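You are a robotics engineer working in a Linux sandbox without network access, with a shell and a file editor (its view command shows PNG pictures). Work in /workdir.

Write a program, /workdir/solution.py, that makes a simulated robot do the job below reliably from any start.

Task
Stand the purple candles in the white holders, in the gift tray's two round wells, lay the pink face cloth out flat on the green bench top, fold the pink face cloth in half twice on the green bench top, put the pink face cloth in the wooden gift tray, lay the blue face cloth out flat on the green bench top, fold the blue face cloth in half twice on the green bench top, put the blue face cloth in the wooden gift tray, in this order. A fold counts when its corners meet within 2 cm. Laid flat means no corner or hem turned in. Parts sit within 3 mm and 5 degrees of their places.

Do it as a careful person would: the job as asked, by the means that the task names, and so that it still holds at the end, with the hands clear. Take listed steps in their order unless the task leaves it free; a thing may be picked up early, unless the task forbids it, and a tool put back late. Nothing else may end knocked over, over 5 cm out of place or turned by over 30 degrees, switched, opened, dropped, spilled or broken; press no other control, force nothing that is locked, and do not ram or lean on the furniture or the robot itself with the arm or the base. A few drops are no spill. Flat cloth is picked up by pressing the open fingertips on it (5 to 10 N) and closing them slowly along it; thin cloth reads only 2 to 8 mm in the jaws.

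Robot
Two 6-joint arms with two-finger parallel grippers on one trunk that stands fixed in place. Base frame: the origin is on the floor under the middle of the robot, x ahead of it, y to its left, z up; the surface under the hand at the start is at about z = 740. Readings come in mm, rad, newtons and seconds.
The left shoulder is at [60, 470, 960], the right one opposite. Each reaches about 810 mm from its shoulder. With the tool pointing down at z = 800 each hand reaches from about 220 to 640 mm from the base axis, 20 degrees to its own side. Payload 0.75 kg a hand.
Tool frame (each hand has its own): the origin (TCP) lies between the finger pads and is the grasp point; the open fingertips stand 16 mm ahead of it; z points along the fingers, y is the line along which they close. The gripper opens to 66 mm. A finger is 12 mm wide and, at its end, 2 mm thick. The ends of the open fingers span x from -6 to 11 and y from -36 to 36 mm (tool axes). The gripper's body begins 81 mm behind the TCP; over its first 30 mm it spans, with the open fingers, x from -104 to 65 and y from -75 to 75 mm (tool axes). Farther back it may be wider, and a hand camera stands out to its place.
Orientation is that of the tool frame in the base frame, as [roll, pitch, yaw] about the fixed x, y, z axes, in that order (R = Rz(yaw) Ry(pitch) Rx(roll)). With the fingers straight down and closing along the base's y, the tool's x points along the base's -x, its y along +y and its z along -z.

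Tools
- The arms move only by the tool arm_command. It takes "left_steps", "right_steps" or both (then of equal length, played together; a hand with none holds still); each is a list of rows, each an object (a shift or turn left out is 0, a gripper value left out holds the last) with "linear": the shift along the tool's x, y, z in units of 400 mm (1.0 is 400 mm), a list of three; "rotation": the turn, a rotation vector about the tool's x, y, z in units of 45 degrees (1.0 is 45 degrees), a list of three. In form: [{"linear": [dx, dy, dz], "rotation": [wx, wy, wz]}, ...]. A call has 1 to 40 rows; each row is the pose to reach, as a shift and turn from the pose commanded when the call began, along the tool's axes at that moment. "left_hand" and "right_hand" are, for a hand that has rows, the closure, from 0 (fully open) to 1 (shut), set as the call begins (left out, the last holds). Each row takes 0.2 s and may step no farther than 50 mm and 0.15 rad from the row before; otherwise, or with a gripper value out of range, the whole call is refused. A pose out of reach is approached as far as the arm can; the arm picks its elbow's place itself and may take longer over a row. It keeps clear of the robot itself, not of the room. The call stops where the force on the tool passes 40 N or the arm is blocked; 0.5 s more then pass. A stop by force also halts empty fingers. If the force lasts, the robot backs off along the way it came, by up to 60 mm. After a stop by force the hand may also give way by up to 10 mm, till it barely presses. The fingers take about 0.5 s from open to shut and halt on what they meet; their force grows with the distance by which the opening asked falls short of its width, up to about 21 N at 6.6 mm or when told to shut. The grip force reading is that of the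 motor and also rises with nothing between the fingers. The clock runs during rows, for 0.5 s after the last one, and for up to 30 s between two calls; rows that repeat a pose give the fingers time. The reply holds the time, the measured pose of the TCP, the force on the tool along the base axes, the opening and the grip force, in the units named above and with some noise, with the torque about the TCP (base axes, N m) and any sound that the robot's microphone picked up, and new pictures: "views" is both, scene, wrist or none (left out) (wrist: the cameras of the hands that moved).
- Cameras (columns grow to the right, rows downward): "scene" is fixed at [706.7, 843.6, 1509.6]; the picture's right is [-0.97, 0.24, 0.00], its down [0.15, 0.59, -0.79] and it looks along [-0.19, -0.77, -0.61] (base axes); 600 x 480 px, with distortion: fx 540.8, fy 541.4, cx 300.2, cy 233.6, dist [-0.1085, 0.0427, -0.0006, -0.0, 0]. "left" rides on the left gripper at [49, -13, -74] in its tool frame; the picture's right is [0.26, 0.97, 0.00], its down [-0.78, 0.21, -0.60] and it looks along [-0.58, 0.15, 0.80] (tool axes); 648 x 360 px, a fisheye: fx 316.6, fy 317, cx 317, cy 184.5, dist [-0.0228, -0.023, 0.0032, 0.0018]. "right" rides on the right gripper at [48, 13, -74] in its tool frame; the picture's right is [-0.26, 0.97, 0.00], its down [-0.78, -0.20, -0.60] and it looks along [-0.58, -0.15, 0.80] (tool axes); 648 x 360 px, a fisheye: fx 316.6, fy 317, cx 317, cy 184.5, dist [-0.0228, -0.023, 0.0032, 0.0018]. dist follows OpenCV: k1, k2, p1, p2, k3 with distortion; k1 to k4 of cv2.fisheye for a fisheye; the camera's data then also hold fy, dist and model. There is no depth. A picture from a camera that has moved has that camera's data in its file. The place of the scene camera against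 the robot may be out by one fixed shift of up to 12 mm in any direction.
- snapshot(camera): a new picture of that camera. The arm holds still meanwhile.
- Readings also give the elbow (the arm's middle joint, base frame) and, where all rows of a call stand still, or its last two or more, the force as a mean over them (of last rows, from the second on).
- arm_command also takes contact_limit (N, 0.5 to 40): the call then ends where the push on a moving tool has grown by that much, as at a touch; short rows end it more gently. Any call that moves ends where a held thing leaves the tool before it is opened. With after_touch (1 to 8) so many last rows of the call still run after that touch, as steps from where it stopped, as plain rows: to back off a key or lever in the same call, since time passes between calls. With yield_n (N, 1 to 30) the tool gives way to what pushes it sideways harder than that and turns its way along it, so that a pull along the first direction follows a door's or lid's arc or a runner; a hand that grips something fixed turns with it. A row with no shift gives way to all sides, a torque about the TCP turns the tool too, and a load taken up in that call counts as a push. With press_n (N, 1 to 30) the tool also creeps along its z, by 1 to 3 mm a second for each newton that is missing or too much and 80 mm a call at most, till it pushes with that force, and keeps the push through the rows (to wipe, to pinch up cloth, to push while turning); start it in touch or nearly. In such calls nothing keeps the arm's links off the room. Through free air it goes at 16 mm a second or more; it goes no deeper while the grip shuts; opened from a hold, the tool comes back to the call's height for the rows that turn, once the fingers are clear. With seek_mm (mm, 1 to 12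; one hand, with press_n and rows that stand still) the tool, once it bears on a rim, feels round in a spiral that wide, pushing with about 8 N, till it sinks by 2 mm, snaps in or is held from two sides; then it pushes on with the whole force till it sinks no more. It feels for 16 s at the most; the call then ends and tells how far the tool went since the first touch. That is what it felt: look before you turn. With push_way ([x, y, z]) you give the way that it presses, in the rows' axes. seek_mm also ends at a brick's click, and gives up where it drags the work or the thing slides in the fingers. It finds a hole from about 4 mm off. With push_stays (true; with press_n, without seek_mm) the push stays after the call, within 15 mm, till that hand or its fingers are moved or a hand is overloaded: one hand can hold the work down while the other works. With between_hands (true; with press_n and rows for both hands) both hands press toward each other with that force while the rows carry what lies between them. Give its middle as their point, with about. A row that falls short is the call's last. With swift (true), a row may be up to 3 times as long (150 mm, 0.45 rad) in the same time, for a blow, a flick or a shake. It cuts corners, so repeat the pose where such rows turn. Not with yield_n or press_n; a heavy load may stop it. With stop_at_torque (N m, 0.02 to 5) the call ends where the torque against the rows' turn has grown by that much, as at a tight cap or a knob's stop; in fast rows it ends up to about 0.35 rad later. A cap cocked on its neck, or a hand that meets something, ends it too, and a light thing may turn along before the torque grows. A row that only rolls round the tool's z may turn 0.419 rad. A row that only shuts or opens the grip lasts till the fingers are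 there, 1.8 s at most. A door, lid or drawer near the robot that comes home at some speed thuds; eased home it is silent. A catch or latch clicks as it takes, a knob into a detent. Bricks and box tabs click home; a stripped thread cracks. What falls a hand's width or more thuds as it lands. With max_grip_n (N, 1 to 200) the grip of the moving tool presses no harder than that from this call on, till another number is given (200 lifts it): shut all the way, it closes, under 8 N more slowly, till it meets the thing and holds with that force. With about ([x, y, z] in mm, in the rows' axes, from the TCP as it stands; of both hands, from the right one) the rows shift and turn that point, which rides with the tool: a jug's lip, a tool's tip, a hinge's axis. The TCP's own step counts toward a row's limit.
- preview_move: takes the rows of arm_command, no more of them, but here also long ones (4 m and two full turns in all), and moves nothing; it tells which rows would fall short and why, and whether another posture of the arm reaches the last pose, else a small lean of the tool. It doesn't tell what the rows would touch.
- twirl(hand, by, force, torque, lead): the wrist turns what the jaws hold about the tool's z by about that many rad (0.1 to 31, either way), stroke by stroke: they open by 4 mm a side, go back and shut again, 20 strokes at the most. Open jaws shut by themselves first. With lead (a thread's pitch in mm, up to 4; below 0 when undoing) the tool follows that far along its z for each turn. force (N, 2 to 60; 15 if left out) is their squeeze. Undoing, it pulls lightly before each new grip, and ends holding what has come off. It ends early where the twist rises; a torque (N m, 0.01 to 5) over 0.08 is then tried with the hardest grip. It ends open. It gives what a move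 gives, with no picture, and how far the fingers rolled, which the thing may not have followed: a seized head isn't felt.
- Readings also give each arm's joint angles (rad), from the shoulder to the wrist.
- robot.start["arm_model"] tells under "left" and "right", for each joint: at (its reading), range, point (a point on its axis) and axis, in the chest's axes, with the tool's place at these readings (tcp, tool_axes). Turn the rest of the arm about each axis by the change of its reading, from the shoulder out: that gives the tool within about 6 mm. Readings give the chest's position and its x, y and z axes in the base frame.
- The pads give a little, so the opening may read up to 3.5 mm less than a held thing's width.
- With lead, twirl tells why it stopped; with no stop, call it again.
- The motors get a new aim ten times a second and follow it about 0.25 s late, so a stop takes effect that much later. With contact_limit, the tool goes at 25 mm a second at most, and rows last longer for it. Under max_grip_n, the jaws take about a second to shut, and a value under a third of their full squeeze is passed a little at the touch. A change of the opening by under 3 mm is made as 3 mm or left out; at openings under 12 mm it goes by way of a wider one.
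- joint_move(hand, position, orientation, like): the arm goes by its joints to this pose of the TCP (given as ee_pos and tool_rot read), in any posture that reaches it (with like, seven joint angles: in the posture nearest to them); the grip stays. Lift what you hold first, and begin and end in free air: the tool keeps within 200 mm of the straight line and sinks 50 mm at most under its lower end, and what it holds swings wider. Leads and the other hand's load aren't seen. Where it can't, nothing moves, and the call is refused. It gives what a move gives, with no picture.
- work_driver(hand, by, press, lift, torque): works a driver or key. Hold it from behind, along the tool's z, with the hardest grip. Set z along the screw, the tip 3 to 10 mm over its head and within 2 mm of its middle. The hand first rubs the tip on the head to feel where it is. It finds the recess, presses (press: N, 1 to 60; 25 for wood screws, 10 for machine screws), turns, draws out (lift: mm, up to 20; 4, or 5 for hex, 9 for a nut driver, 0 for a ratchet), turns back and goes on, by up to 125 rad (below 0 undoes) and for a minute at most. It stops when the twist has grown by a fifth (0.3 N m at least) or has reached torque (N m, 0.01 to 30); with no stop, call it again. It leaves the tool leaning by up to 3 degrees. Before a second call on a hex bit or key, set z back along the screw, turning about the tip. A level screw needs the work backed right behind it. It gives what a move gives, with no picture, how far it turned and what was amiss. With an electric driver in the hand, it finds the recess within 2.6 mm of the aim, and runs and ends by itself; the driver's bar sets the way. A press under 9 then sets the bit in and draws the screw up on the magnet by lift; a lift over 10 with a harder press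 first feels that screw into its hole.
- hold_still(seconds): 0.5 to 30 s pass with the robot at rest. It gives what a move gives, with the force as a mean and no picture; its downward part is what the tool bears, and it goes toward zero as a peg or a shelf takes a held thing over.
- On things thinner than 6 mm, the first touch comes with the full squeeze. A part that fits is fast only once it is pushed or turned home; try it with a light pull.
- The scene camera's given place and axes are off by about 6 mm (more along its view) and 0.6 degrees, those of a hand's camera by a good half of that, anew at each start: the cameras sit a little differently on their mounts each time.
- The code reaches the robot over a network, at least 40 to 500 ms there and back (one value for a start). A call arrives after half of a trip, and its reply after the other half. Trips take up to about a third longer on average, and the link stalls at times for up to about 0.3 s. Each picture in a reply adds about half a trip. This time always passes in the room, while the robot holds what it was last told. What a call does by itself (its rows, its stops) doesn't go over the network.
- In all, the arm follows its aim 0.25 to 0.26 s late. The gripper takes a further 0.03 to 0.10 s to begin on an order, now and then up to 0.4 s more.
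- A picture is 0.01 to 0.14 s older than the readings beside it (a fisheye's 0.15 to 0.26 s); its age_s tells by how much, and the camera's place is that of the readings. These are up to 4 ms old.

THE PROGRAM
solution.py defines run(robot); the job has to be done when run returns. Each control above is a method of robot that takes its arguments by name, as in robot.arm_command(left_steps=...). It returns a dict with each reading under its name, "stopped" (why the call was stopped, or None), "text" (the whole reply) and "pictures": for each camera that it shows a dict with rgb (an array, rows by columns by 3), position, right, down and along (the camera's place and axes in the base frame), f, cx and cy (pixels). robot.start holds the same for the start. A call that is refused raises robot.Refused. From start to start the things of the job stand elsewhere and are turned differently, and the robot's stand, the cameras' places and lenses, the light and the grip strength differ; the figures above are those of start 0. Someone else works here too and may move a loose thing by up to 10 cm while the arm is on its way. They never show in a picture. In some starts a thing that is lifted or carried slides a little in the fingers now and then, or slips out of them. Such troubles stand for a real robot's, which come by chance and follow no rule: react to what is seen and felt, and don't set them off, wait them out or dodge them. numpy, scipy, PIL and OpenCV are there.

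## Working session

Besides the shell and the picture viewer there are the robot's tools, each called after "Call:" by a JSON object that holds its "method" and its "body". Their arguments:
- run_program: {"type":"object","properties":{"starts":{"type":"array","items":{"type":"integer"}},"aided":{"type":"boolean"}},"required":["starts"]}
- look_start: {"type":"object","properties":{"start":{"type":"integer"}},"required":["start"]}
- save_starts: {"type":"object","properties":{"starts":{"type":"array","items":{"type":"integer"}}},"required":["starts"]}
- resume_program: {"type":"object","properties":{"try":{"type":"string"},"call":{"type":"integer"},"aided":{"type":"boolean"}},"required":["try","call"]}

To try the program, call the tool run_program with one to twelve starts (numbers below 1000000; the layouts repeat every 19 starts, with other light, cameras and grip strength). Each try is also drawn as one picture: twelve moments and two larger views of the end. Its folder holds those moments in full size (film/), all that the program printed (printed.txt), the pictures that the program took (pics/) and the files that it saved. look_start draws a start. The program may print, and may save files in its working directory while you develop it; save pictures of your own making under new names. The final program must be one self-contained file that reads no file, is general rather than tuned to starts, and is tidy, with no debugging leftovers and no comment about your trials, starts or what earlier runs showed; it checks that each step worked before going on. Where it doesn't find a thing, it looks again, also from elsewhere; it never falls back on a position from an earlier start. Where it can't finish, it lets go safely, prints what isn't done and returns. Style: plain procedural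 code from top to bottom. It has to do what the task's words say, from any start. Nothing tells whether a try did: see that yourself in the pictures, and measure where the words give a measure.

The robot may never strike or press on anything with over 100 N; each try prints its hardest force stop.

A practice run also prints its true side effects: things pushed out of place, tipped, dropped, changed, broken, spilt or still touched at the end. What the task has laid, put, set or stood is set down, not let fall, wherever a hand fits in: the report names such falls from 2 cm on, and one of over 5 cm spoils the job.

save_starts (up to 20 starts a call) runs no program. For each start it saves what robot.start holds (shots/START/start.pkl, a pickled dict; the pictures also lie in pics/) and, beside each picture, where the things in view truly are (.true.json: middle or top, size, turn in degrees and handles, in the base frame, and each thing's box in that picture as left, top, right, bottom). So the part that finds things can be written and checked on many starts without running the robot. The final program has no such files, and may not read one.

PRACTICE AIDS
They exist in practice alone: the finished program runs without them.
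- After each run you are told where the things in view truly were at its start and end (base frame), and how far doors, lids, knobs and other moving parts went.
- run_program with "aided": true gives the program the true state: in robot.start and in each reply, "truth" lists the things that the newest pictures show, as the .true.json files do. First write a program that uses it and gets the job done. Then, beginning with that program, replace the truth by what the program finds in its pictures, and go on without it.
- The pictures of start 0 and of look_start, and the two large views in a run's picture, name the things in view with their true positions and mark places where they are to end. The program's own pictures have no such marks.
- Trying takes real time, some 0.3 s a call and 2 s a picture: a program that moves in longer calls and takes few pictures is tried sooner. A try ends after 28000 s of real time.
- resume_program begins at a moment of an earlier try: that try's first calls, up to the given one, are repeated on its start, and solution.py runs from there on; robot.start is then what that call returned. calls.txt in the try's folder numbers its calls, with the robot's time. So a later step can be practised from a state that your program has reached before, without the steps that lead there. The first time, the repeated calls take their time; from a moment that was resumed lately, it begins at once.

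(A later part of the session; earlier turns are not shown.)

```bash
cd /workdir; ls; wc -l src/*.py; cat build.sh; cat src/p0_head.py src/p1_motion.py
```

```text
__pycache__
build.sh
dev
last.sh
pics
runs
sheet.py
shots
solution.py
src
src_029
src_031
src_036
src_037
src_038
src_039
start0
tools_sheet.py
view
   60 src/p0_head.py
  239 src/p1_motion.py
  368 src/p2_vision.py
  348 src/p3_parts.py
  159 src/p4_seecloth.py
  465 src/p5_cloth.py
  120 src/p6_job.py
 1759 total
#!/bin/bash
# usage: build.sh experiment.py [run call]   (dev build with logging)
cd /workdir; cat src/p*.py $1 dev/wrap.py > solution.py
if [ -n "$2" ]; then python3 - "$2" "$3" >> solution.py <<'PY'
import sys, json, pickle
run, n = 'runs/' + sys.argv[1], int(sys.argv[2])
L = [json.loads(l) for l in open(run + '/log.jsonl')]
e = [x for x in L[:n + 1] if 'rig' in x][-1]
s = int(run.split('start')[1].split('_')[0])
model = e['rig']['left'].get('model') and {h: e['rig'][h]['model'] for h in ('left', 'right')} or pickle.load(open(f'shots/{s % 19}/start.pkl', 'rb'))['arm_model']
print('STATE = ' + repr({'rig': e['rig'], 'world': e['world'], 'model': model}))
PY
fi
python3 -m py_compile solution.py && date
"""Pack the gift tray: stand the candles in their holders in the wells, then flatten, fold and pack both face cloths.

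Lengths are in mm and angles in rad. A pose is [x, y, z, yaw, lean_x, lean_y]: the TCP, the turn about the vertical
(0: the fingers close along y and the camera looks along x) and the lean of the fingers away from straight down.
"""
import itertools

import cv2
import numpy as np
from scipy.ndimage import binary_fill_holes, maximum_filter1d
from scipy.optimize import least_squares
from scipy.spatial.transform import Rotation

HANDS = ('left', 'right')
SIDE = {'left': 1.0, 'right': -1.0}
TABLE = 740.0
UP = np.array([0.0, 0.0, 1.0])
FINGERTIP = np.array([3.0, 0.0, 16.0])   # middle between the fingertips, tool frame
OPEN = 66.0
WRIST_TO_TCP = 200.0
PLAY = np.array([3.3, 11.5, 0.0, 8.0, 3.0, 3.5, 3.0]) / 1000   # how far a joint's aim must lead it against friction
ARM_DOUBT = np.array([0.016, 0.008, 0.001, 0.01, 0.05, 0.03, 0.05, 5.0, 3.0, 1.5])   # how far joints and shoulder may be off
FOLDED_ARM = np.array([0.3, 0.25, 0.0, 1.9, 0.0, 1.0, 0.0])   # joint angles at which the TCP's place is read truest
ARM, REACH = 605.0, 585.0                # shoulder to wrist: stretched out, and with a reserve
LOWEST_UPPER_ARM = 0.19
STAND_FRONT = 170.0
HULL = np.array([[x, y * sign, z] for sign in (-1, 1) for x, y, z in   # outermost points of a hand, tool frame
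                 [(85, 25, -85), (80, 25, -115), (-104, 25, -90), (0, 75, -85), (35, 35, -200), (-35, 35, -200)]], float)

BENCH_HALF = np.array([350.0, 425.0])
TRAY_HALF = np.array([200.0, 90.0])      # tray frame: x from the wells' end to the far end, z from the bench top
TRAY_WALL, TRAY_HEIGHT, TRAY_FLOOR = 7.0, 34.0, 5.0
BLOCK_END, BLOCK_HEIGHT = -130.0, 24.0
WELLS, WELL_RADIUS = np.array([[-165.2, -41.6], [-165.2, 41.6]]), 25.3
PARTS = {'holder': {'radius': 24.3, 'height': 48.0, 'grip': 25.0},
         'candle': {'radius': 19.3, 'height': 62.0, 'grip': 21.0}}
HOLDER_BORE, HOLDER_FLOOR = 20.3, 5.0

CLOTH, LAYER = 257.0, 5.5                # a face cloth's side and thickness
THIN = 3.6                               # a single layer reads less than this in the jaws
SPOTS = {'pink': 106.0, 'blue': -40.0}   # where along the tray each cloth is to lie
FAR_LOOK, NEAR_LOOK = (115.0, 0.0, 40), (45.0, 15.0, 16)   # distance back, distance past the place, how far to search
MEET = 20.0                              # how close a fold's corners must lie
OFFSETS = {'left': (-1.5, -11.5), 'right': (3.0, 9.0), 'page': (5.0, 1.0)}   # upper corners from lower ones: forward, left
SHAPES = [((CLOTH, CLOTH), 16.0, 12.5), ((131.5, 261.0), 16.0, 19.0),        # sides, their tolerance and the misfit of a cloth
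          ((138.0, 143.0), 22.0, 24.0), ((130.0, 132.0), 22.0, 26.0)]        # flat, folded once, folded twice and in the tray
MOVES = 80                               # the most moves spent on one cloth

BENCH_GREEN = np.array([-0.21, 0.0, -0.21])   # logarithms of its red, green and blue, against its green
HUES = {'pink': (-14, 30, 0.10), 'purple': (38, 85, 0.20), 'blue': (105, 165, 0.16),
        'green': (180, 255, 0.13), 'wood': (-85, -38, 0.12)}

rig = {}      # the robot and, for each hand, its readings and its calibration
world = {}    # what has been found on the bench


class GiveUp(Exception):
    """A step could not be finished."""


# ---------------------------------------------------------------- geometry

def turn(vector):
    return Rotation.from_rotvec(vector).as_matrix()


def rotation_vector(matrix):
    return Rotation.from_matrix(matrix).as_rotvec()


def heading(angle):
    return np.array([np.cos(angle), np.sin(angle)])


def bearing(vector):
    return np.arctan2(vector[1], vector[0])


def wrap(angle):
    return (angle + np.pi) % (2 * np.pi) - np.pi


def length(vector):
    return np.linalg.norm(vector, axis=-1)


def unit(vector):
    return vector / (np.linalg.norm(vector, axis=-1, keepdims=True) + 1e-9)


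def turned(vector, angle):
    return turn(UP * angle)[:2, :2] @ vector


def leaning(lean):
    return turn([lean[1], -lean[0], 0.0])


def tool_axes(pose):
    return leaning(pose[4:]) @ turn(UP * pose[3]) @ np.diag([-1.0, 1.0, -1.0])


def yaw_and_lean(axes):
    lean = unit(axes[:2, 2]) * np.arccos(np.clip(-axes[2, 2], -1.0, 1.0))
    return bearing(-(leaning(-lean) @ axes)[:, 0]), lean


def wrist_offset(hand, pose):
    return pose[:3] - WRIST_TO_TCP * tool_axes(pose)[:, 2] - rig[hand]['shoulder']


def in_reach(hand, pose):
    wrist = wrist_offset(hand, pose)
    upper_arm = np.arcsin(wrist[2] / length(wrist)) + np.arccos(min(1.0, length(wrist) / ARM))
    return length(wrist) <= REACH and upper_arm >= LOWEST_UPPER_ARM


def arm_bearing(hand, xy):
    return bearing(xy[:2] - rig[hand]['shoulder'][:2])


def pose_at(hand, tip, yaw, lean=(0.0, 0.0)):
    """The pose with the fingertips at tip; the yaw is taken within the wrist's range."""
    middle = arm_bearing(hand, np.asarray(tip, float))
    pose = np.r_[tip, middle + wrap(yaw - middle), lean]
    pose[:3] -= tool_axes(pose) @ FINGERTIP
    return pose


def rolled_pose(hand, tip, yaw, lean, roll):
    """A pose that leans forward about the closing line, and is then rolled (a lean vector) as a whole."""
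    return pose_at(hand, tip, *yaw_and_lean(leaning(roll) @ tool_axes(np.r_[tip, yaw, lean * heading(yaw)])))


def reaching(hand, tip, yaw, lean=(0.0, 0.0)):
    """The pose at this lean, or leaning as much farther away from the shoulder as the reach needs."""
    outward = heading(arm_bearing(hand, np.asarray(tip, float)))
    for angle in np.arange(0.0, 1.2, 0.035):
        pose = pose_at(hand, tip, yaw, lean + angle * outward)
        if in_reach(hand, pose):
            break
    return pose


def tip_of(pose):
    return pose[:3] + tool_axes(pose) @ FINGERTIP


def shifted(pose, shift):
    return pose + np.r_[shift, 0.0, 0.0, 0.0]


def backed(pose, distance):
    return shifted(pose, -distance * tool_axes(pose)[:, 2])


# ---------------------------------------------------------------- readings and moves

def jacobian(hand, angles):
    """The TCP's shift and turn for a turn of each joint."""
    model = rig[hand]['model']
    points, axes = np.array([*model['point'], model['tcp']], float), np.array(model['axis'], float)
    for joint, change in enumerate(angles - model['at']):
        rotation = turn(axes[joint] * change)
        points[joint:] = points[joint] + (points[joint:] - points[joint]) @ rotation.T
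        axes[joint:] = axes[joint:] @ rotation.T
    return np.vstack([np.cross(axes, points[-1] - points[:-1]).T, axes.T])


def misreading(hand, angles):
    """The shift and turn from the pose that is read at these joint angles to the true one."""
    return np.hstack([jacobian(hand, angles), np.eye(6, 3)]) @ rig[hand]['offsets'] + rig[hand]['nudge']


def update_pose(hand):
    """Turn a hand's readings into its true pose."""
    arm = rig[hand]
    error, middle = misreading(hand, arm['angles']), arm_bearing(hand, arm['read_at'])
    arm['axes'] = turn(error[3:]) @ arm['read_axes']
    yaw, lean = yaw_and_lean(arm['axes'])
    arm['pose'] = np.r_[arm['read_at'] + error[:3], middle + wrap(yaw - middle), lean]


def take_readings(reply):
    for hand in HANDS:
        if hand + '_ee_pos' in reply:
            arm = rig[hand]
            arm['read_at'] = np.array(reply[hand + '_ee_pos'], float)
            arm['read_axes'] = Rotation.from_euler('xyz', reply[hand + '_tool_rot']).as_matrix()
            arm['angles'], arm['width'] = np.array(reply[hand + '_joint angles']), reply[hand + '_width']
            update_pose(hand)
    return reply


def set_up(robot):
    rig.clear()
    world.clear()
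    world.update(filled=[None, None], misses={aim: [] for aim in OFFSETS})
    rig.update(robot=robot, scene_shift=np.zeros(3), scene_turn=np.eye(3), cast={})
    for hand in HANDS:
        model = robot.start['arm_model'][hand]
        rig[hand] = {'model': model, 'shoulder': np.add(robot.start['chest position'], model['point'][1]),
                     'offsets': np.zeros(10), 'nudge': np.zeros(6), 'mount': np.zeros(3), 'lead': np.zeros(7)}
    take_readings(robot.hold_still(seconds=0.5))
    for hand in HANDS:
        rig[hand]['sent_axes'] = rig[hand]['read_axes']


def rows_through(hand, poses):
    """The rows that take the hand through true poses, with the aims leading the joints the way they turn."""
    arm, rows = rig[hand], []
    angles, lead, wanted, sent = arm['angles'], arm['lead'], arm['lead'], arm['sent_axes']
    weight = np.array([1.0, 1.0, 1.0, 200.0, 200.0, 200.0])
    for before, pose in zip([arm['pose']] + poses, poses):
        rates = jacobian(hand, angles)
        step = np.r_[pose[:3] - before[:3], rotation_vector(tool_axes(pose) @ tool_axes(before).T)]
        change = np.linalg.lstsq(rates * weight[:, None], step * weight, rcond=0.02)[0]
        angles, wanted = angles + change, np.clip(wanted + 8.0 * change, -PLAY, PLAY)
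        lead = lead + np.clip(wanted - lead, -PLAY, PLAY)
        extra = rates @ (lead - arm['lead']) - misreading(hand, angles)
        axes = turn(extra[3:]) @ tool_axes(pose)
        rows.append({'linear': (sent.T @ (pose[:3] + extra[:3] - arm['read_at']) / 400.0).tolist(),
                     'rotation': (rotation_vector(sent.T @ axes @ arm['read_axes'].T @ sent) / (np.pi / 4)).tolist()})
    arm['lead'] = lead
    return rows


def send(rows, grip, options):
    """One arm_command; grip is the opening, for all hands that have rows or by hand."""
    for hand in rows:
        options[hand + '_steps'] = rows[hand]
        opening = grip.get(hand) if isinstance(grip, dict) else grip
        if opening is not None:
            options[hand + '_hand'] = float(np.clip(1.0 - opening / OPEN, 0.0, 1.0))
    reply = take_readings(rig['robot'].arm_command(**options))
    for hand in rows:
        arm = rig[hand]
        arm['sent_axes'] = arm['sent_axes'] @ turn(np.array(rows[hand][-1]['rotation']) * np.pi / 4)
        if 'measured' in (reply['stopped'] or '') or length(rotation_vector(arm['sent_axes'].T @ arm['read_axes'])) > 0.12:
            arm['sent_axes'], arm['lead'] = arm['read_axes'], np.zeros(7)
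    return reply


def move(paths, speed=190.0, grip=None, rest=0, views=None, **options):
    """Move hands together through lists of poses of equal length; speed (mm/s) may be given for each leg."""
    hands = list(paths)
    legs = np.array([[rig[hand]['pose']] + list(paths[hand]) for hand in hands]).transpose(1, 0, 2)
    speeds = np.broadcast_to(speed, len(legs) - 1)
    steps = []
    for start, end, leg_speed in zip(legs, legs[1:], speeds):
        swing = np.abs(end[:, 3] - start[:, 3]) + length(end[:, 4:] - start[:, 4:])
        count = int(np.ceil(max(length(end[:, :3] - start[:, :3]).max() / (0.2 * leg_speed), swing.max() / 0.12, 1)))
        steps += [start + (end - start) * k / count for k in range(1, count + 1)]
    steps += [steps[-1]] * max(rest, 2 - len(steps))
    for first in range(0, len(steps), 40):
        part = steps[first:first + 40]
        rows = {hand: rows_through(hand, [step[k] for step in part]) for k, hand in enumerate(hands)}
        last = {'views': views} if views and first + 40 >= len(steps) else {}
        reply = send(rows, grip, {**options, **last})
        if reply['stopped']:
            break
    return reply


def go(hand, *poses, **options):
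    return move({hand: poses}, **options)


def stay(hands, rows=2, grip=None, **options):
    """Keep the commanded poses while the fingers move or the tool presses."""
    still = [{'linear': [0.0, 0.0, 0.0], 'rotation': [0.0, 0.0, 0.0]}] * rows
    return send({hand: still for hand in hands}, grip, options)


def raised(hand, height):
    """The hand's present pose with the fingertips at least this high over the bench."""
    pose = rig[hand]['pose']
    tip = tip_of(pose)
    return pose if tip[2] >= TABLE + height else reaching(hand, at_height(tip[:2], height), pose[3], pose[4:])


def parking_pose(hand):
    """Turned in along the stand, where the arm hides nothing of the bench."""
    yaw = -1.25 * SIDE[hand]
    return pose_at(hand, at_height(rig[hand]['shoulder'][:2] + 200.0 * heading(yaw), 250.0), yaw)


def park(hands=HANDS, views=None):
    """Lift the hands and take them out of the scene camera's way."""
    def away():
        return [hand for hand in hands if length(rig[hand]['pose'][:3] - parking_pose(hand)[:3]) > 45.0]

    reply = move({hand: [raised(hand, 130.0), parking_pose(hand)] for hand in away() or hands[:1]}, views=views)
    for height in (130.0, 60.0):
        for hand in away():
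            reply = go(hand, raised(hand, height), parking_pose(hand), views=views)
    return reply
```

```bash
cd /workdir; cat src/p5_cloth.py
```

```text
# ---------------------------------------------------------------- taking hold of cloth

def hull_of(pose):
    return pose[:3] + HULL @ tool_axes(pose).T


def can_take(hand, pose):
    """Whether the hand reaches a pose, clear of its stand, the tray, the candles and what stands beside the bench."""
    points = hull_of(pose)
    local = to_tray(points)
    least = np.select([points[:, 0] < STAND_FRONT + 16.0, length(local[:, None, :2] - WELLS).min(axis=1) < 50.0,
                       np.all(np.abs(local[:, :2]) < TRAY_HALF + 12.0, axis=1),
                       np.abs(points[:, 1] - world['bench'][:, 1].mean()) > np.ptp(world['bench'][:, 1]) / 2 + 45.0],
                      [135.0, 88.0, TRAY_HEIGHT + 8.0, 80.0], 15.0)
    return np.all(local[:, 2] > least) and abs(pose[3] - arm_bearing(hand, pose)) < 2.6 and in_reach(hand, pose)


def clears_arm(pose, other, other_pose):
    """Whether a hand in this pose keeps away from the other arm."""
    arm = rig[other]['shoulder'] + np.linspace(0.0, 0.85, 12)[:, None] * wrist_offset(other, other_pose)
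    return length(hull_of(pose)[:, None, :2] - arm[:, :2]).min() > 110.0


def holding(hands):
    return all(0.4 < rig[hand]['width'] < 22.0 for hand in hands)


def carry(stations, **options):
    """Take cloth through stations, each a pose by hand; None if it slipped or the hands were held up."""
    reply = move({hand: [station[hand] for station in stations] for hand in stations[0]}, **options)
    arrived = all(length(rig[hand]['pose'][:3] - pose[:3]) < 45.0 for hand, pose in stations[-1].items())
    if not (arrived and holding(stations[0])): dbg('CARRY FAILED', arrived, [rig[h]['width'] for h in stations[0]])
    return reply if arrived and holding(stations[0]) else None


def pressing(hands, force):
    way = np.mean([rig[hand]['sent_axes'].T @ -UP for hand in hands], axis=0)
    return {'press_n': force, 'push_way': way.tolist()}


def let_go_of_cloth(hands, opening=40.0):
    stay(hands, 2, grip=opening)
    move({hand: [raised(hand, 60.0)] for hand in hands})


def look_at_holds(name, holds, poses, look):
    """Bring the hands, turned as in poses, over their holds and correct these; gives the hands that don't see theirs."""
    back, past, search = look
    paths = {}
    for hand, pose in poses.items():
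        view = backed(shifted(pose, at_height(holds[hand]['place'] + past * heading(pose[3]), 0.0) - tip_of(pose)), back)
        view = reaching(hand, tip_of(view), view[3], view[4:])
        paths[hand] = [raised(hand, 130.0), shifted(view, UP * 25.0), view] if look == FAR_LOOK else [view]
    reply = move(paths, speed=200.0 if look == FAR_LOOK else 140.0, grip=30.0, rest=2, views='wrist')
    return [hand for hand in holds if not sight_hold(picture(hand, reply), name, holds[hand], search)]


def pinch_ways(hand, hold, swings, wanted_lean):
    """The cost, the lean and the pose of each way in which a hand can pinch a hold across its first side."""
    (along, inward), ways = hold['sides'][0], []
    tip = at_height(hold['place'] + hold['inset'] * along + 8.0 * inward, 0.0)
    for swing, lean in itertools.product(swings, np.arange(-0.6, 0.86, 0.06)):
        pose = rolled_pose(hand, tip, bearing(along) + swing, lean, 0.08 * inward)
        if in_reach(hand, backed(pose, 100.0)) and can_take(hand, shifted(pose, UP * -4.0)):
            ways.append((abs(np.sin(swing)) + abs(lean - wanted_lean), lean, pose))
    return ways


def hand_extent(lean):
    """How far a hand stands out from its fingertips in the direction in which it faces."""
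    return max(104.0 * np.cos(lean) - 100.0 * np.sin(lean), 50.0 - 216.0 * np.sin(lean))


def pinch_poses(holds):
    """The best poses for one hand or for both to pinch their holds, or None."""
    if len(holds) == 1:
        (hand, hold), = holds.items()
        ways = [way for choice in (hold, other_side(hold))
                for way in pinch_ways(hand, choice, (0.0, 0.5, -0.5, np.pi, np.pi + 0.5, np.pi - 0.5), 0.0)]
        return {hand: min(ways, key=lambda way: way[0])[2]} if ways else None
    spacing = length(holds['left']['place'] - holds['right']['place']) - sum(hold['inset'] for hold in holds.values())
    ways = itertools.product(*(pinch_ways(hand, holds[hand], (0.0, 0.25, -0.25, 0.5, -0.5), 0.24) for hand in HANDS))
    for left, right in sorted(ways, key=lambda pair: pair[0][0] + pair[1][0]):
        if (hand_extent(left[1]) + hand_extent(right[1]) + 20.0 < spacing
                and clears_arm(left[2], 'right', right[2]) and clears_arm(right[2], 'left', left[2])):
            return {'left': left[2], 'right': right[2]}
    return None


def touch_down(poses, opening, force):
    """Press the open fingertips on the bench or the cloth; gives the height of each hand's lower fingertip."""
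    hands = list(poses)
    move({hand: [raised(hand, 32.0)] + [shifted(pose, UP * height) for height in (28.0, 11.0, 0.0)]
          for hand, pose in poses.items()}, speed=[120.0, 140.0, 100.0, 40.0], grip=opening)
    stay(hands, 6, **pressing(hands, force))
    return {hand: tip_of(rig[hand]['pose'])[2] - abs(rig[hand]['axes'][2, 1]) * opening / 2 - TABLE for hand in hands}


def pinch(poses):
    """Pinch up cloth; gives the hands that come away empty."""
    hands, heights = list(poses), touch_down(poses, 40.0, 6.5)
    stay(hands, 4, grip=0.0, **pressing(hands, 6.5))
    for hand in hands: dbg('pinched', hand, poses[hand], 'z %.1f' % heights[hand], tip_of(rig[hand]['pose']) - tip_of(poses[hand]), 'B', 'W', rig[hand]['width'])
    empty = [hand for hand in hands if not holding([hand])]
    if empty:
        let_go_of_cloth(hands)
    return empty


def take_holds(name, holds, doubts):
    """Close in on holds by the hands' cameras and pinch them; False, with the places noted as doubtful, if that fails."""
    places, poses = {hand: hold['place'] for hand, hold in holds.items()}, pinch_poses(holds)
    for look in (FAR_LOOK, NEAR_LOOK):
        unseen = look_at_holds(name, holds, poses, look)
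        poses = pinch_poses(holds)
        if unseen or poses is None:
            dbg('NOT SIGHTED' if poses else 'NO POSES')
            doubts += [(places[hand], 0.3 if unseen or len(holds) == 1 else 0.55) for hand in unseen or holds]
            return False
    empty = pinch(poses)
    doubts += [(places[hand], 0.6) for hand in empty]
    return not empty


def scoop(hand, name, corner, layers, lean, force, steps):
    """Grip all layers of a folded cloth's side edge by a near corner; False if the fingers haven't got them all.

    Each step tells how far the lower finger has slid under the edge, and how far inward and above it the upper one is.
    """
    inward, forward = corner['sides'][0]
    view = {hand: rolled_pose(hand, at_height(corner['place'], 0.0), bearing(forward), lean, 0.45 * inward)}
    if any(look_at_holds(name, {hand: corner}, view, look) for look in (FAR_LOOK, NEAR_LOOK)):
        return False
    edge = edge_hold(corner['place'] + corner['inset'] * forward, (forward, inward))

    def jaws(under, gap, rise):
        tip = at_height(edge['place'] + (under + gap / 2) * inward, rise / 2)
        return rolled_pose(hand, tip, bearing(forward), lean, np.arctan2(rise, gap) * inward), np.hypot(gap, rise)

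    if look_at_holds(name, {hand: edge}, {hand: jaws(*steps[0])[0]}, NEAR_LOOK):
        return False
    first, widest = jaws(*steps[0])
    lowest = touch_down({hand: first}, widest, force)[hand]
    for step in steps[1:]:
        pose, opening = jaws(*step)
        go(hand, shifted(pose, UP * np.clip(lowest, -5.0, 5.0)), speed=25.0, grip=opening, rest=1, **pressing([hand], force))
    stay([hand], 4, grip=0.0, **pressing([hand], force))
    dbg('scooped', hand, 'z %.1f depth %.1f' % (lowest, (tip_of(rig[hand]['pose'])[:2] - edge['place']) @ inward), 'W', rig[hand]['width'], 'lean %.2f' % lean)
    if holding([hand]) and rig[hand]['width'] > 1.6 * layers:
        return True
    go(hand, shifted(first, UP * 8.0), speed=50.0, grip=widest)
    return False


# ---------------------------------------------------------------- laying a cloth out flat

def work_line():
    """The y of a flat cloth's middle: beside the tray, where the candles don't hide its edge from the scene camera."""
    candle = from_tray(np.r_[WELLS[1], TRAY_FLOOR + HOLDER_FLOOR + PARTS['candle']['height']])
    ray = candle - world['eye']
    hidden = candle[1] + ray[1] * (TABLE - candle[2]) / ray[2]
    return max(world['tray'][1] + TRAY_HALF[1] + 36.0, hidden + 40.0, -168.0) + CLOTH / 2


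def drag_out(hand):
    """Let the cloth hang from one hand and draw it out along the bench; gives the doubt about the place let go."""
    start, thin = max(world['tray'][1] + TRAY_HALF[1] + 55.0, -45.0), rig[hand]['width'] < THIN
    end = min(start + 355.0, world['bench'][1, 1] - 40.0) if hand == 'left' else start + 150.0
    pose = rig[hand]['pose']
    lifted = [raised(hand, 190.0 if pose[1] > start - 100.0 else 340.0), reaching(hand, at_height([385.0, start + 60.0], 375.0), 0.0)]
    drawn = [reaching(hand, at_height([385.0, y], height), 0.0)
             for y, height in ((start, 360.0), ((start + end) / 2, 185.0), (end, 10.0))]
    if carry([{hand: pose} for pose in lifted], speed=200.0):
        carry([{hand: pose} for pose in drawn], speed=170.0)
    let_go_of_cloth([hand], 50.0)
    return [(rig[hand]['pose'][:2], 0.65 if thin else 0.45)]


def facing_pair(middle, height, spacing):
    """Poses of both hands that hold a hem across the robot's front."""
    lean = next(lean for lean in np.arange(0.25 if height > 100.0 else 0.15, 1.5, 0.05) if 2 * hand_extent(lean) + 20.0 < spacing)
    return {hand: reaching(hand, at_height(middle + [0.0, SIDE[hand] * spacing / 2], height),
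                           -SIDE[hand] * np.pi / 2, np.array([0.0, -SIDE[hand] * lean])) for hand in HANDS}


def lay_down(holds):
    """Let the cloth hang between both hands and lay it down toward the robot; gives the doubts about the places let go."""
    full, corners = CLOTH - 35.0, [SIDE[hand] for hand in HANDS if holds[hand]['inset'] > 0.0]
    gap, near = length(tip_of(rig['left']['pose']) - tip_of(rig['right']['pose'])), 304.0
    trust = {hand: 0.6 if rig[hand]['width'] < THIN else 0.35 for hand in HANDS}
    spacing = min(full, gap + (15.0 if len(corners) == 2 else 3.0))
    across = work_line() + sum(corners) * (full - spacing) / 2
    across = next((y for y in across + np.arange(0.0, 150.0, 10.0)
                   if can_take('right', facing_pair(np.array([near, y]), 6.0, spacing)['right'])), across + 150.0)
    top = 280.0 if len(corners) == 2 else 340.0
    start, hung = {hand: raised(hand, 50.0) for hand in HANDS}, facing_pair(np.array([470.0, across]), top, spacing)
    stations = [start]
    for share in (0.25, 0.5, 0.75):
        poses = {hand: start[hand] + share * (hung[hand] - start[hand]) for hand in HANDS}
        line = tip_of(poses['left']) - tip_of(poses['right'])
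        stations.append({hand: shifted(poses[hand], SIDE[hand] * unit(line) * (gap - length(line)) / 2) for hand in HANDS})
    way = [facing_pair(np.array([x, across]), height, spacing)
           for x, height in ((610.0, top), (470.0, 160.0), (near + 37.0, 40.0), (near, 6.0))]
    if not (carry(stations + [hung], speed=170.0) and carry(way[:1], rest=1) and carry(way[1:], speed=150.0)):
        return free_hands()
    let_go_of_cloth(HANDS)
    return [(rig[hand]['pose'][:2], trust[hand]) for hand in HANDS]


def free_hands():
    """After a move that went wrong: lay down what still hangs from a hand, and open both."""
    high = [hand for hand in HANDS if holding([hand]) and tip_of(rig[hand]['pose'])[2] > TABLE + 45.0]
    shut = [hand for hand in HANDS if rig[hand]['width'] < 22.0 and hand not in high[:1]]
    if shut:
        let_go_of_cloth(shut)
    if not high:
        return []
    park([hand for hand in HANDS if hand != high[0]])
    return drag_out(high[0])


def hem_holds(outline, corners):
    """Pairs of holds along a stretch of the outline that begins at a corner, each with its merit."""
    pairs = []
    for first, second in itertools.permutations(corners, 2):
        line = second['place'] - first['place']
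        facing = min(first['sides'][0][0] @ unit(line), -second['sides'][1][0] @ unit(line))
        if 0.75 * CLOTH < length(line) < CLOTH + 18.0 and facing > 0.8:
            pairs.append((1.5 * first['merit'] * second['merit'] * facing, first, other_side(second)))
    for corner, way in itertools.product(corners, (1, -1)):
        run = straight_run(outline, corner['index'], way)
        span = min(length(run[-1] - corner['place']) - 18.0, CLOTH - 20.0)
        if span > 135.0:
            index = np.abs(length(run - corner['place']) - span).argmin()
            point = edge_hold(run[index], side_of(run[index - 20] - run[index], -way))
            pairs.append((0.9 * corner['merit'] * span / CLOTH, corner if way == 1 else other_side(corner), point))
    return pairs


def spread_out(name, outline, both_hands, doubts):
    """One move toward a flat cloth: lay it down by a hem if both hands can take one, else draw it out by a corner."""
    corners = outline_corners(outline)
    for corner in corners:
        corner['merit'] *= np.prod([trust for place, trust in doubts if length(corner['place'] - place) < 38.0])
        corner['merit'] *= 1.0 if on_bench(corner['place'], -20.0) else 0.3
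    options = [(merit, dict(zip(HANDS, holds))) for merit, *pair in hem_holds(outline, corners) if both_hands
               for holds in (pair, pair[::-1]) if merit > 0.33
               and unit(holds[0]['place'] - holds[1]['place'])[1] > -0.35]
    options.sort(key=lambda option: -option[0] - 0.01 * unit(option[1]['left']['place'] - option[1]['right']['place'])[1])
    toward_camera = unit(world['eye'][:2] - outline.mean(axis=0))
    corners.sort(key=lambda corner: -corner['merit'] * (1.0 + 0.3 * unit(corner['place'] - outline.mean(axis=0)) @ toward_camera))
    options += [(corner['merit'], {hand: corner}) for hand in HANDS for corner in corners]
    for merit, holds in options:
        if pinch_poses(holds):
            dbg('PLAN', '%.2f' % merit, {h: (x['place'], x['inset']) for h, x in holds.items()})
            if take_holds(name, holds, doubts):
                doubts[:] = lay_down(holds) if len(holds) == 2 else drag_out(*holds)
            return len(holds)
    raise GiveUp('the %s face cloth is out of reach' % name)


def make_room(name, pic):
    """Draw a cloth that waits its turn out of the place where the other one is spread; False if there is no need."""
    outline = cloth_outline(pic, name)
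    if outline is None:
        return False
    inside = np.minimum(575.0 - outline[:, 0], work_line() + CLOTH / 2 + 30.0 - outline[:, 1])
    index = inside.argmax()
    holds = {'left': edge_hold(outline[index], side_of(outline[(index + 6) % len(outline)] - outline[index - 6], 1))}
    if inside[index] < 0.0 or not pinch_poses(holds):
        return False
    dbg('MAKE ROOM', outline[index], inside[index])
    if take_holds(name, holds, []):
        goal = np.array([640.0, world['bench'][1, 1] - 90.0])
        carry([{'left': pose} for pose in (raised('left', 120.0), *(reaching('left', at_height(goal, height), 0.0) for height in (120.0, 35.0)))])
        let_go_of_cloth(['left'])
    return True


# ---------------------------------------------------------------- folding and packing

def look_down_on(name, corners, layers, foot=0.0):
    """Look from right above at near corners of a folded cloth; gives the corners of the layers that show at each."""
    paths = {}
    for hand, corner in corners.items():
        yaw = bearing(corner['sides'][0][1]) - 0.9 * SIDE[hand]
        tip = at_height(corner['place'] + turned([10.0, 13.0 * SIDE[hand]], yaw), 100.0)
        paths[hand] = [raised(hand, 100.0), reaching(hand, tip, yaw, -0.12 * heading(yaw))]
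    reply = move(paths, speed=170.0, grip=OPEN, rest=2, views='wrist')
    return {hand: layer_corners(picture(hand, reply), name, corner, layers, foot) for hand, corner in corners.items()}


def lowest_corner(points):
    """Of the corners that two layers show, that of the lower one."""
    return points[length(points - points[0]).argmax()]


def corners_meet(points, margin):
    """Whether corners lie as close as a fold needs them, with a margin that shrinks as the work on a cloth goes on."""
    dbg('MEET', length(points[:, None] - points).max(), MEET - margin + world['leeway'])
    return length(points[:, None] - points).max() < MEET - margin + world['leeway']


def correction(aim):
    """What to add to an aim (forward, left), by how the folds made with it so far came to lie."""
    return -sum(world['misses'][aim], np.zeros(2)) / (len(world['misses'][aim]) + 0.8)


def note_miss(aim, miss):
    dbg('MISS', aim, miss, 'with', correction(aim))
    world['misses'][aim].append(np.clip(miss, -15.0, 15.0) - correction(aim))


def far_corners(shape):
    return {hand: corner_of(shape, 1, SIDE[hand], 17.0) for hand in HANDS}


def fold_once(name, shape):
    """Bring the far corners onto the near ones with both hands; False unless they are then seen to meet.

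    Drawing the cloth taut first tells how much of it went into the fingers. The upper half is laid a little slack,
    as it becomes the inner one in the second fold, which takes up less cloth.
    """
    holds, (forward, left) = far_corners(shape), shape['axes']
    if not take_holds(name, holds, []):
        return False
    tell(name, 'pinched')
    goals = {hand: corner_of(shape, -1, SIDE[hand], hold['inset']) for hand, hold in holds.items()}
    extra = {hand: 2.0 * np.clip(rig[hand]['width'], 2.0, 4.5) - 10.0 + 3.0 * SIDE[hand] for hand in HANDS}
    taut = {hand: reaching(hand, at_height(tip_of(rig[hand]['pose'])[:2] + 18.0 * forward, 9.0), rig[hand]['pose'][3],
                           rig[hand]['pose'][4:]) for hand in HANDS}
    if carry([taut], speed=60.0) is None:
        return False
    starts = {hand: rig[hand]['pose'] for hand in HANDS}
    tell(name, 'taut')
    for hand, goal in goals.items():
        goal['place'] += holds[hand]['place'] - far_corners(shape)[hand]['place'] + 38.0 * forward

    def station(share, height, twist=0.0, slack=0.0):
        poses = {}
        for hand, goal in goals.items():
            start, tip, along = starts[hand], tip_of(starts[hand])[:2], goal['sides'][0][0]
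            gathered = np.clip(CLOTH - (tip - goal['place']) @ forward, 8.0, 42.0)
            end = (goal['place'] + goal['inset'] * along + (gathered + extra[hand]) * forward
                   + slack * (25.0 * along - 3.5 * left) + correction(hand) @ shape['axes'])
            yaw = start[3] + min(1.0, 2 * share) * wrap(bearing(along) - start[3])
            poses[hand] = reaching(hand, at_height(tip * (1 - share) + end * share, height), yaw - SIDE[hand] * twist,
                                   start[4:] * (1 - share) + 0.28 * heading(yaw) * share)
        return poses

    arc = [(0.06, 38.0), (0.25, 82.0), (0.5, 98.0, 0.1), (0.7, 86.0, 0.25), (0.83, 62.0, 0.35)]
    reply = carry([station(*step) for step in arc], speed=120.0, rest=2, views='wrist')
    if reply is None:
        return False
    for hand, goal in goals.items():
        sight_hold(picture(hand, reply), name, goal, 26, 0.2, 0.7)
    tell(name, 'arc'); dbg('goals', [g['place'] for g in goals.values()], 'gathered', [round(CLOTH - (tip_of(starts[h])[:2] - g['place']) @ forward) for h, g in goals.items()])
    if carry([station(0.96, 28.0, 0.0, 1.0), station(1.0, 13.0, 0.0, 1.0)], speed=60.0, rest=1) is None:
        return False
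    tell(name, 'down')
    let_go_of_cloth(HANDS, 30.0)
    seen = look_down_on(name, goals, 2)
    tell(name, 'look1')
    for hand, points in seen.items():
        note_miss(hand, shape['axes'] @ (points[0] - lowest_corner(points)) - OFFSETS[hand])
    return all([corners_meet(points, 1.0) for points in seen.values()])


def fold_again(name, shape):
    """Draw the strip to the left and turn its left half over like a page; False unless all corners are seen to meet."""
    hand, lean, held = 'left', 0.15, corner_of(shape, -1, 1, 38.0)
    if not scoop(hand, name, held, 2, lean, 5.5, [(-9.0, 45.0, 6.5)]):
        return False
    tip, span, inset = tip_of(rig[hand]['pose'])[:2], CLOTH - 33.0, held['inset']

    def page(place, height, roll, axis, twist=0.0):
        yaw = bearing(axis) - np.pi / 2 - twist
        return {hand: rolled_pose(hand, at_height(place, height), yaw, lean - 0.5 * twist, roll * axis)}

    x, axis = max(tip[0], 350.0), heading(np.pi / 2 - 0.07)
    nearest = next((y for y in np.arange(0.0, 200.0, 5.0) if in_reach(hand, page([x, y], 25.0, 0.5, axis)[hand])), 200.0)
    start = np.array([x, max(nearest + span - 15.0, world['tray'][1] + 215.0 + span, tip[1] + 25.0)])
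    reply = carry([{hand: shifted(rig[hand]['pose'], UP * 14.0)}, page(start, 20.0, -0.45, axis)], speed=120.0, rest=1, views='scene')
    if reply is None:
        return False
    start, forward = tip_of(rig[hand]['pose'])[:2], turned(axis, -np.pi / 2)
    corner = {'place': start - span * axis - inset * forward, 'sides': [(axis, forward), (forward, axis)], 'inset': inset}
    sight_hold(picture('scene', reply), name, corner, 60, 0.3)
    tell(name, 'dragged')
    dbg('tail', corner['place'], 'W', rig[hand]['width'], 'tip', tip_of(rig[hand]['pose']))
    watch = {'right': dict(corner)}
    lower = look_down_on(name, watch, 2)['right']
    tell(name, 'before'); dbg('lower', lower[0], lowest_corner(lower))
    park(['right'])

    def station(share, height, roll, twist=0.0, back=0.0):
        line = start - corner['place']
        along = turned(unit(line), np.arcsin(inset / length(line)))
        axes = np.array([turned(along, -np.pi / 2), along])
        end = corner['place'] + ([inset + 7.0, 30.0] + correction('page')) @ axes
        return page(start + share * (end - start) - back * axes[0], height, roll, along, twist)

    arc = [(0.06, 42.0, -0.3), (0.25, 78.0, -0.1), (0.5, 92.0, 0.2, 0.1, 9.0), (0.66, 84.0, 0.35, 0.2, 17.0),
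           (0.8, 66.0, 0.4, 0.3, 24.0)]
    reply = carry([station(*step) for step in arc], speed=120.0, rest=2, views='wrist')
    if reply is None:
        return False
    sight_hold(picture(hand, reply), name, corner, 22, 0.2, 0.55)
    tell(name, 'arc2')
    if carry([station(0.94, 46.0, 0.45, 0.0, 4.0), station(1.0, 36.0, 0.45)], speed=60.0, rest=1) is None:
        return False
    dbg('fold 2 at', tip_of(rig[hand]['pose']), 'W', rig[hand]['width'], 'edge', corner['place'])
    stay([hand], 2, grip=58.0)
    go(hand, station(1.08, 60.0, 0.4)[hand], station(1.1, 90.0, 0.3)[hand], speed=80.0)
    park([hand])
    upper = look_down_on(name, watch, 4)['right']
    tell(name, 'look2'); dbg('upper', upper[0], lowest_corner(upper))
    note_miss('page', np.array([forward, axis]) @ (upper[0] - lowest_corner(lower)) - OFFSETS['page'])
    return corners_meet(np.vstack([lower, upper]), 1.5)


def put_in_tray(name, shape):
    """Carry the folded cloth by its open edge and lay it in the tray; False if it didn't get there."""
    find_tray(picture('scene'))
    hand, corner, (forward, inward) = 'right', corner_of(shape, -1, -1, 42.0), shape['axes']
    rise = [(8.0, 22.0, 0.75), (32.0, 68.0, 0.7), (62.0, 117.0, 0.7), (62.0, 165.0, 0.7)]
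    way = [(48.0, 165.0, 0.7), (43.0, 117.0, 0.7), (3.0, 72.0, 0.56), (-28.0, 38.0, 0.42), (-42.0, 22.0, 0.42)]
    yaw = world['tray'][2]

    def lifted(inside, height, roll, lean):
        tip = at_height(corner['place'] + corner['inset'] * forward + inside * inward, height)
        return rolled_pose(hand, tip, bearing(forward), lean, roll * inward)

    def station(across, height, roll, lean):
        tip = from_tray([SPOTS[name] + 8.0 - shape['sides'][0] / 2 + corner['inset'], across, height])
        return rolled_pose(hand, tip, yaw, lean, roll * heading(yaw + np.pi / 2))

    def reaches(lean):
        poses = [lifted(45.0 + inside, height, roll, lean) for inside, height, roll in [(-15.0, 10.0, 0.37)] + rise]
        return all(in_reach(hand, pose) for pose in poses + [station(*step, lean) for step in way])

    lean = next(filter(reaches, np.arange(-0.2, 0.7, 0.05)), 0.7)
    if not scoop(hand, name, corner, 4, lean, 6.0, [(-9.0, 49.0, 24.0), (12.0, 28.0, 23.0), (25.0, 15.0, 16.0)]):
        return False
    tell(name, 'scooped')
    depth = (tip_of(rig[hand]['pose'])[:2] - corner['place']) @ inward
    up = [{hand: lifted(depth + inside, height, roll, lean)} for inside, height, roll in rise]
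    down = [{hand: station(*step, lean)} for step in way]
    if not (carry(up[:2], speed=80.0, rest=2) and carry(up[2:] + down[:1], speed=120.0, rest=2)
            and carry(down[1:], speed=80.0, rest=1)):
        return False
    stay([hand], 2, grip=34.0)
    go(hand, station(-58.0, 50.0, 0.37, lean), station(-72.0, 100.0, 0.4, lean), speed=80.0)
    return True


def take_out(shape):
    """Pinch a cloth in the tray by its uppermost corner and draw it out on the bench again."""
    tip = at_height(corner_of(shape, -1, -1, 0.0)['place'] + [30.0, 42.0] @ shape['axes'], 18.0)
    go('right', raised('right', 110.0), reaching('right', tip + UP * 90.0, world['tray'][2]))
    touch_down({'right': reaching('right', tip, world['tray'][2])}, 62.0, 7.0)
    stay(['right'], 7, grip=0.0, max_grip_n=7.0, **pressing(['right'], 7.0))
    stay(['right'], 2, grip=0.0, max_grip_n=200.0)
    dbg('take out', 'W', rig['right']['width'])
    return drag_out('right') if holding(['right']) else free_hands()
```

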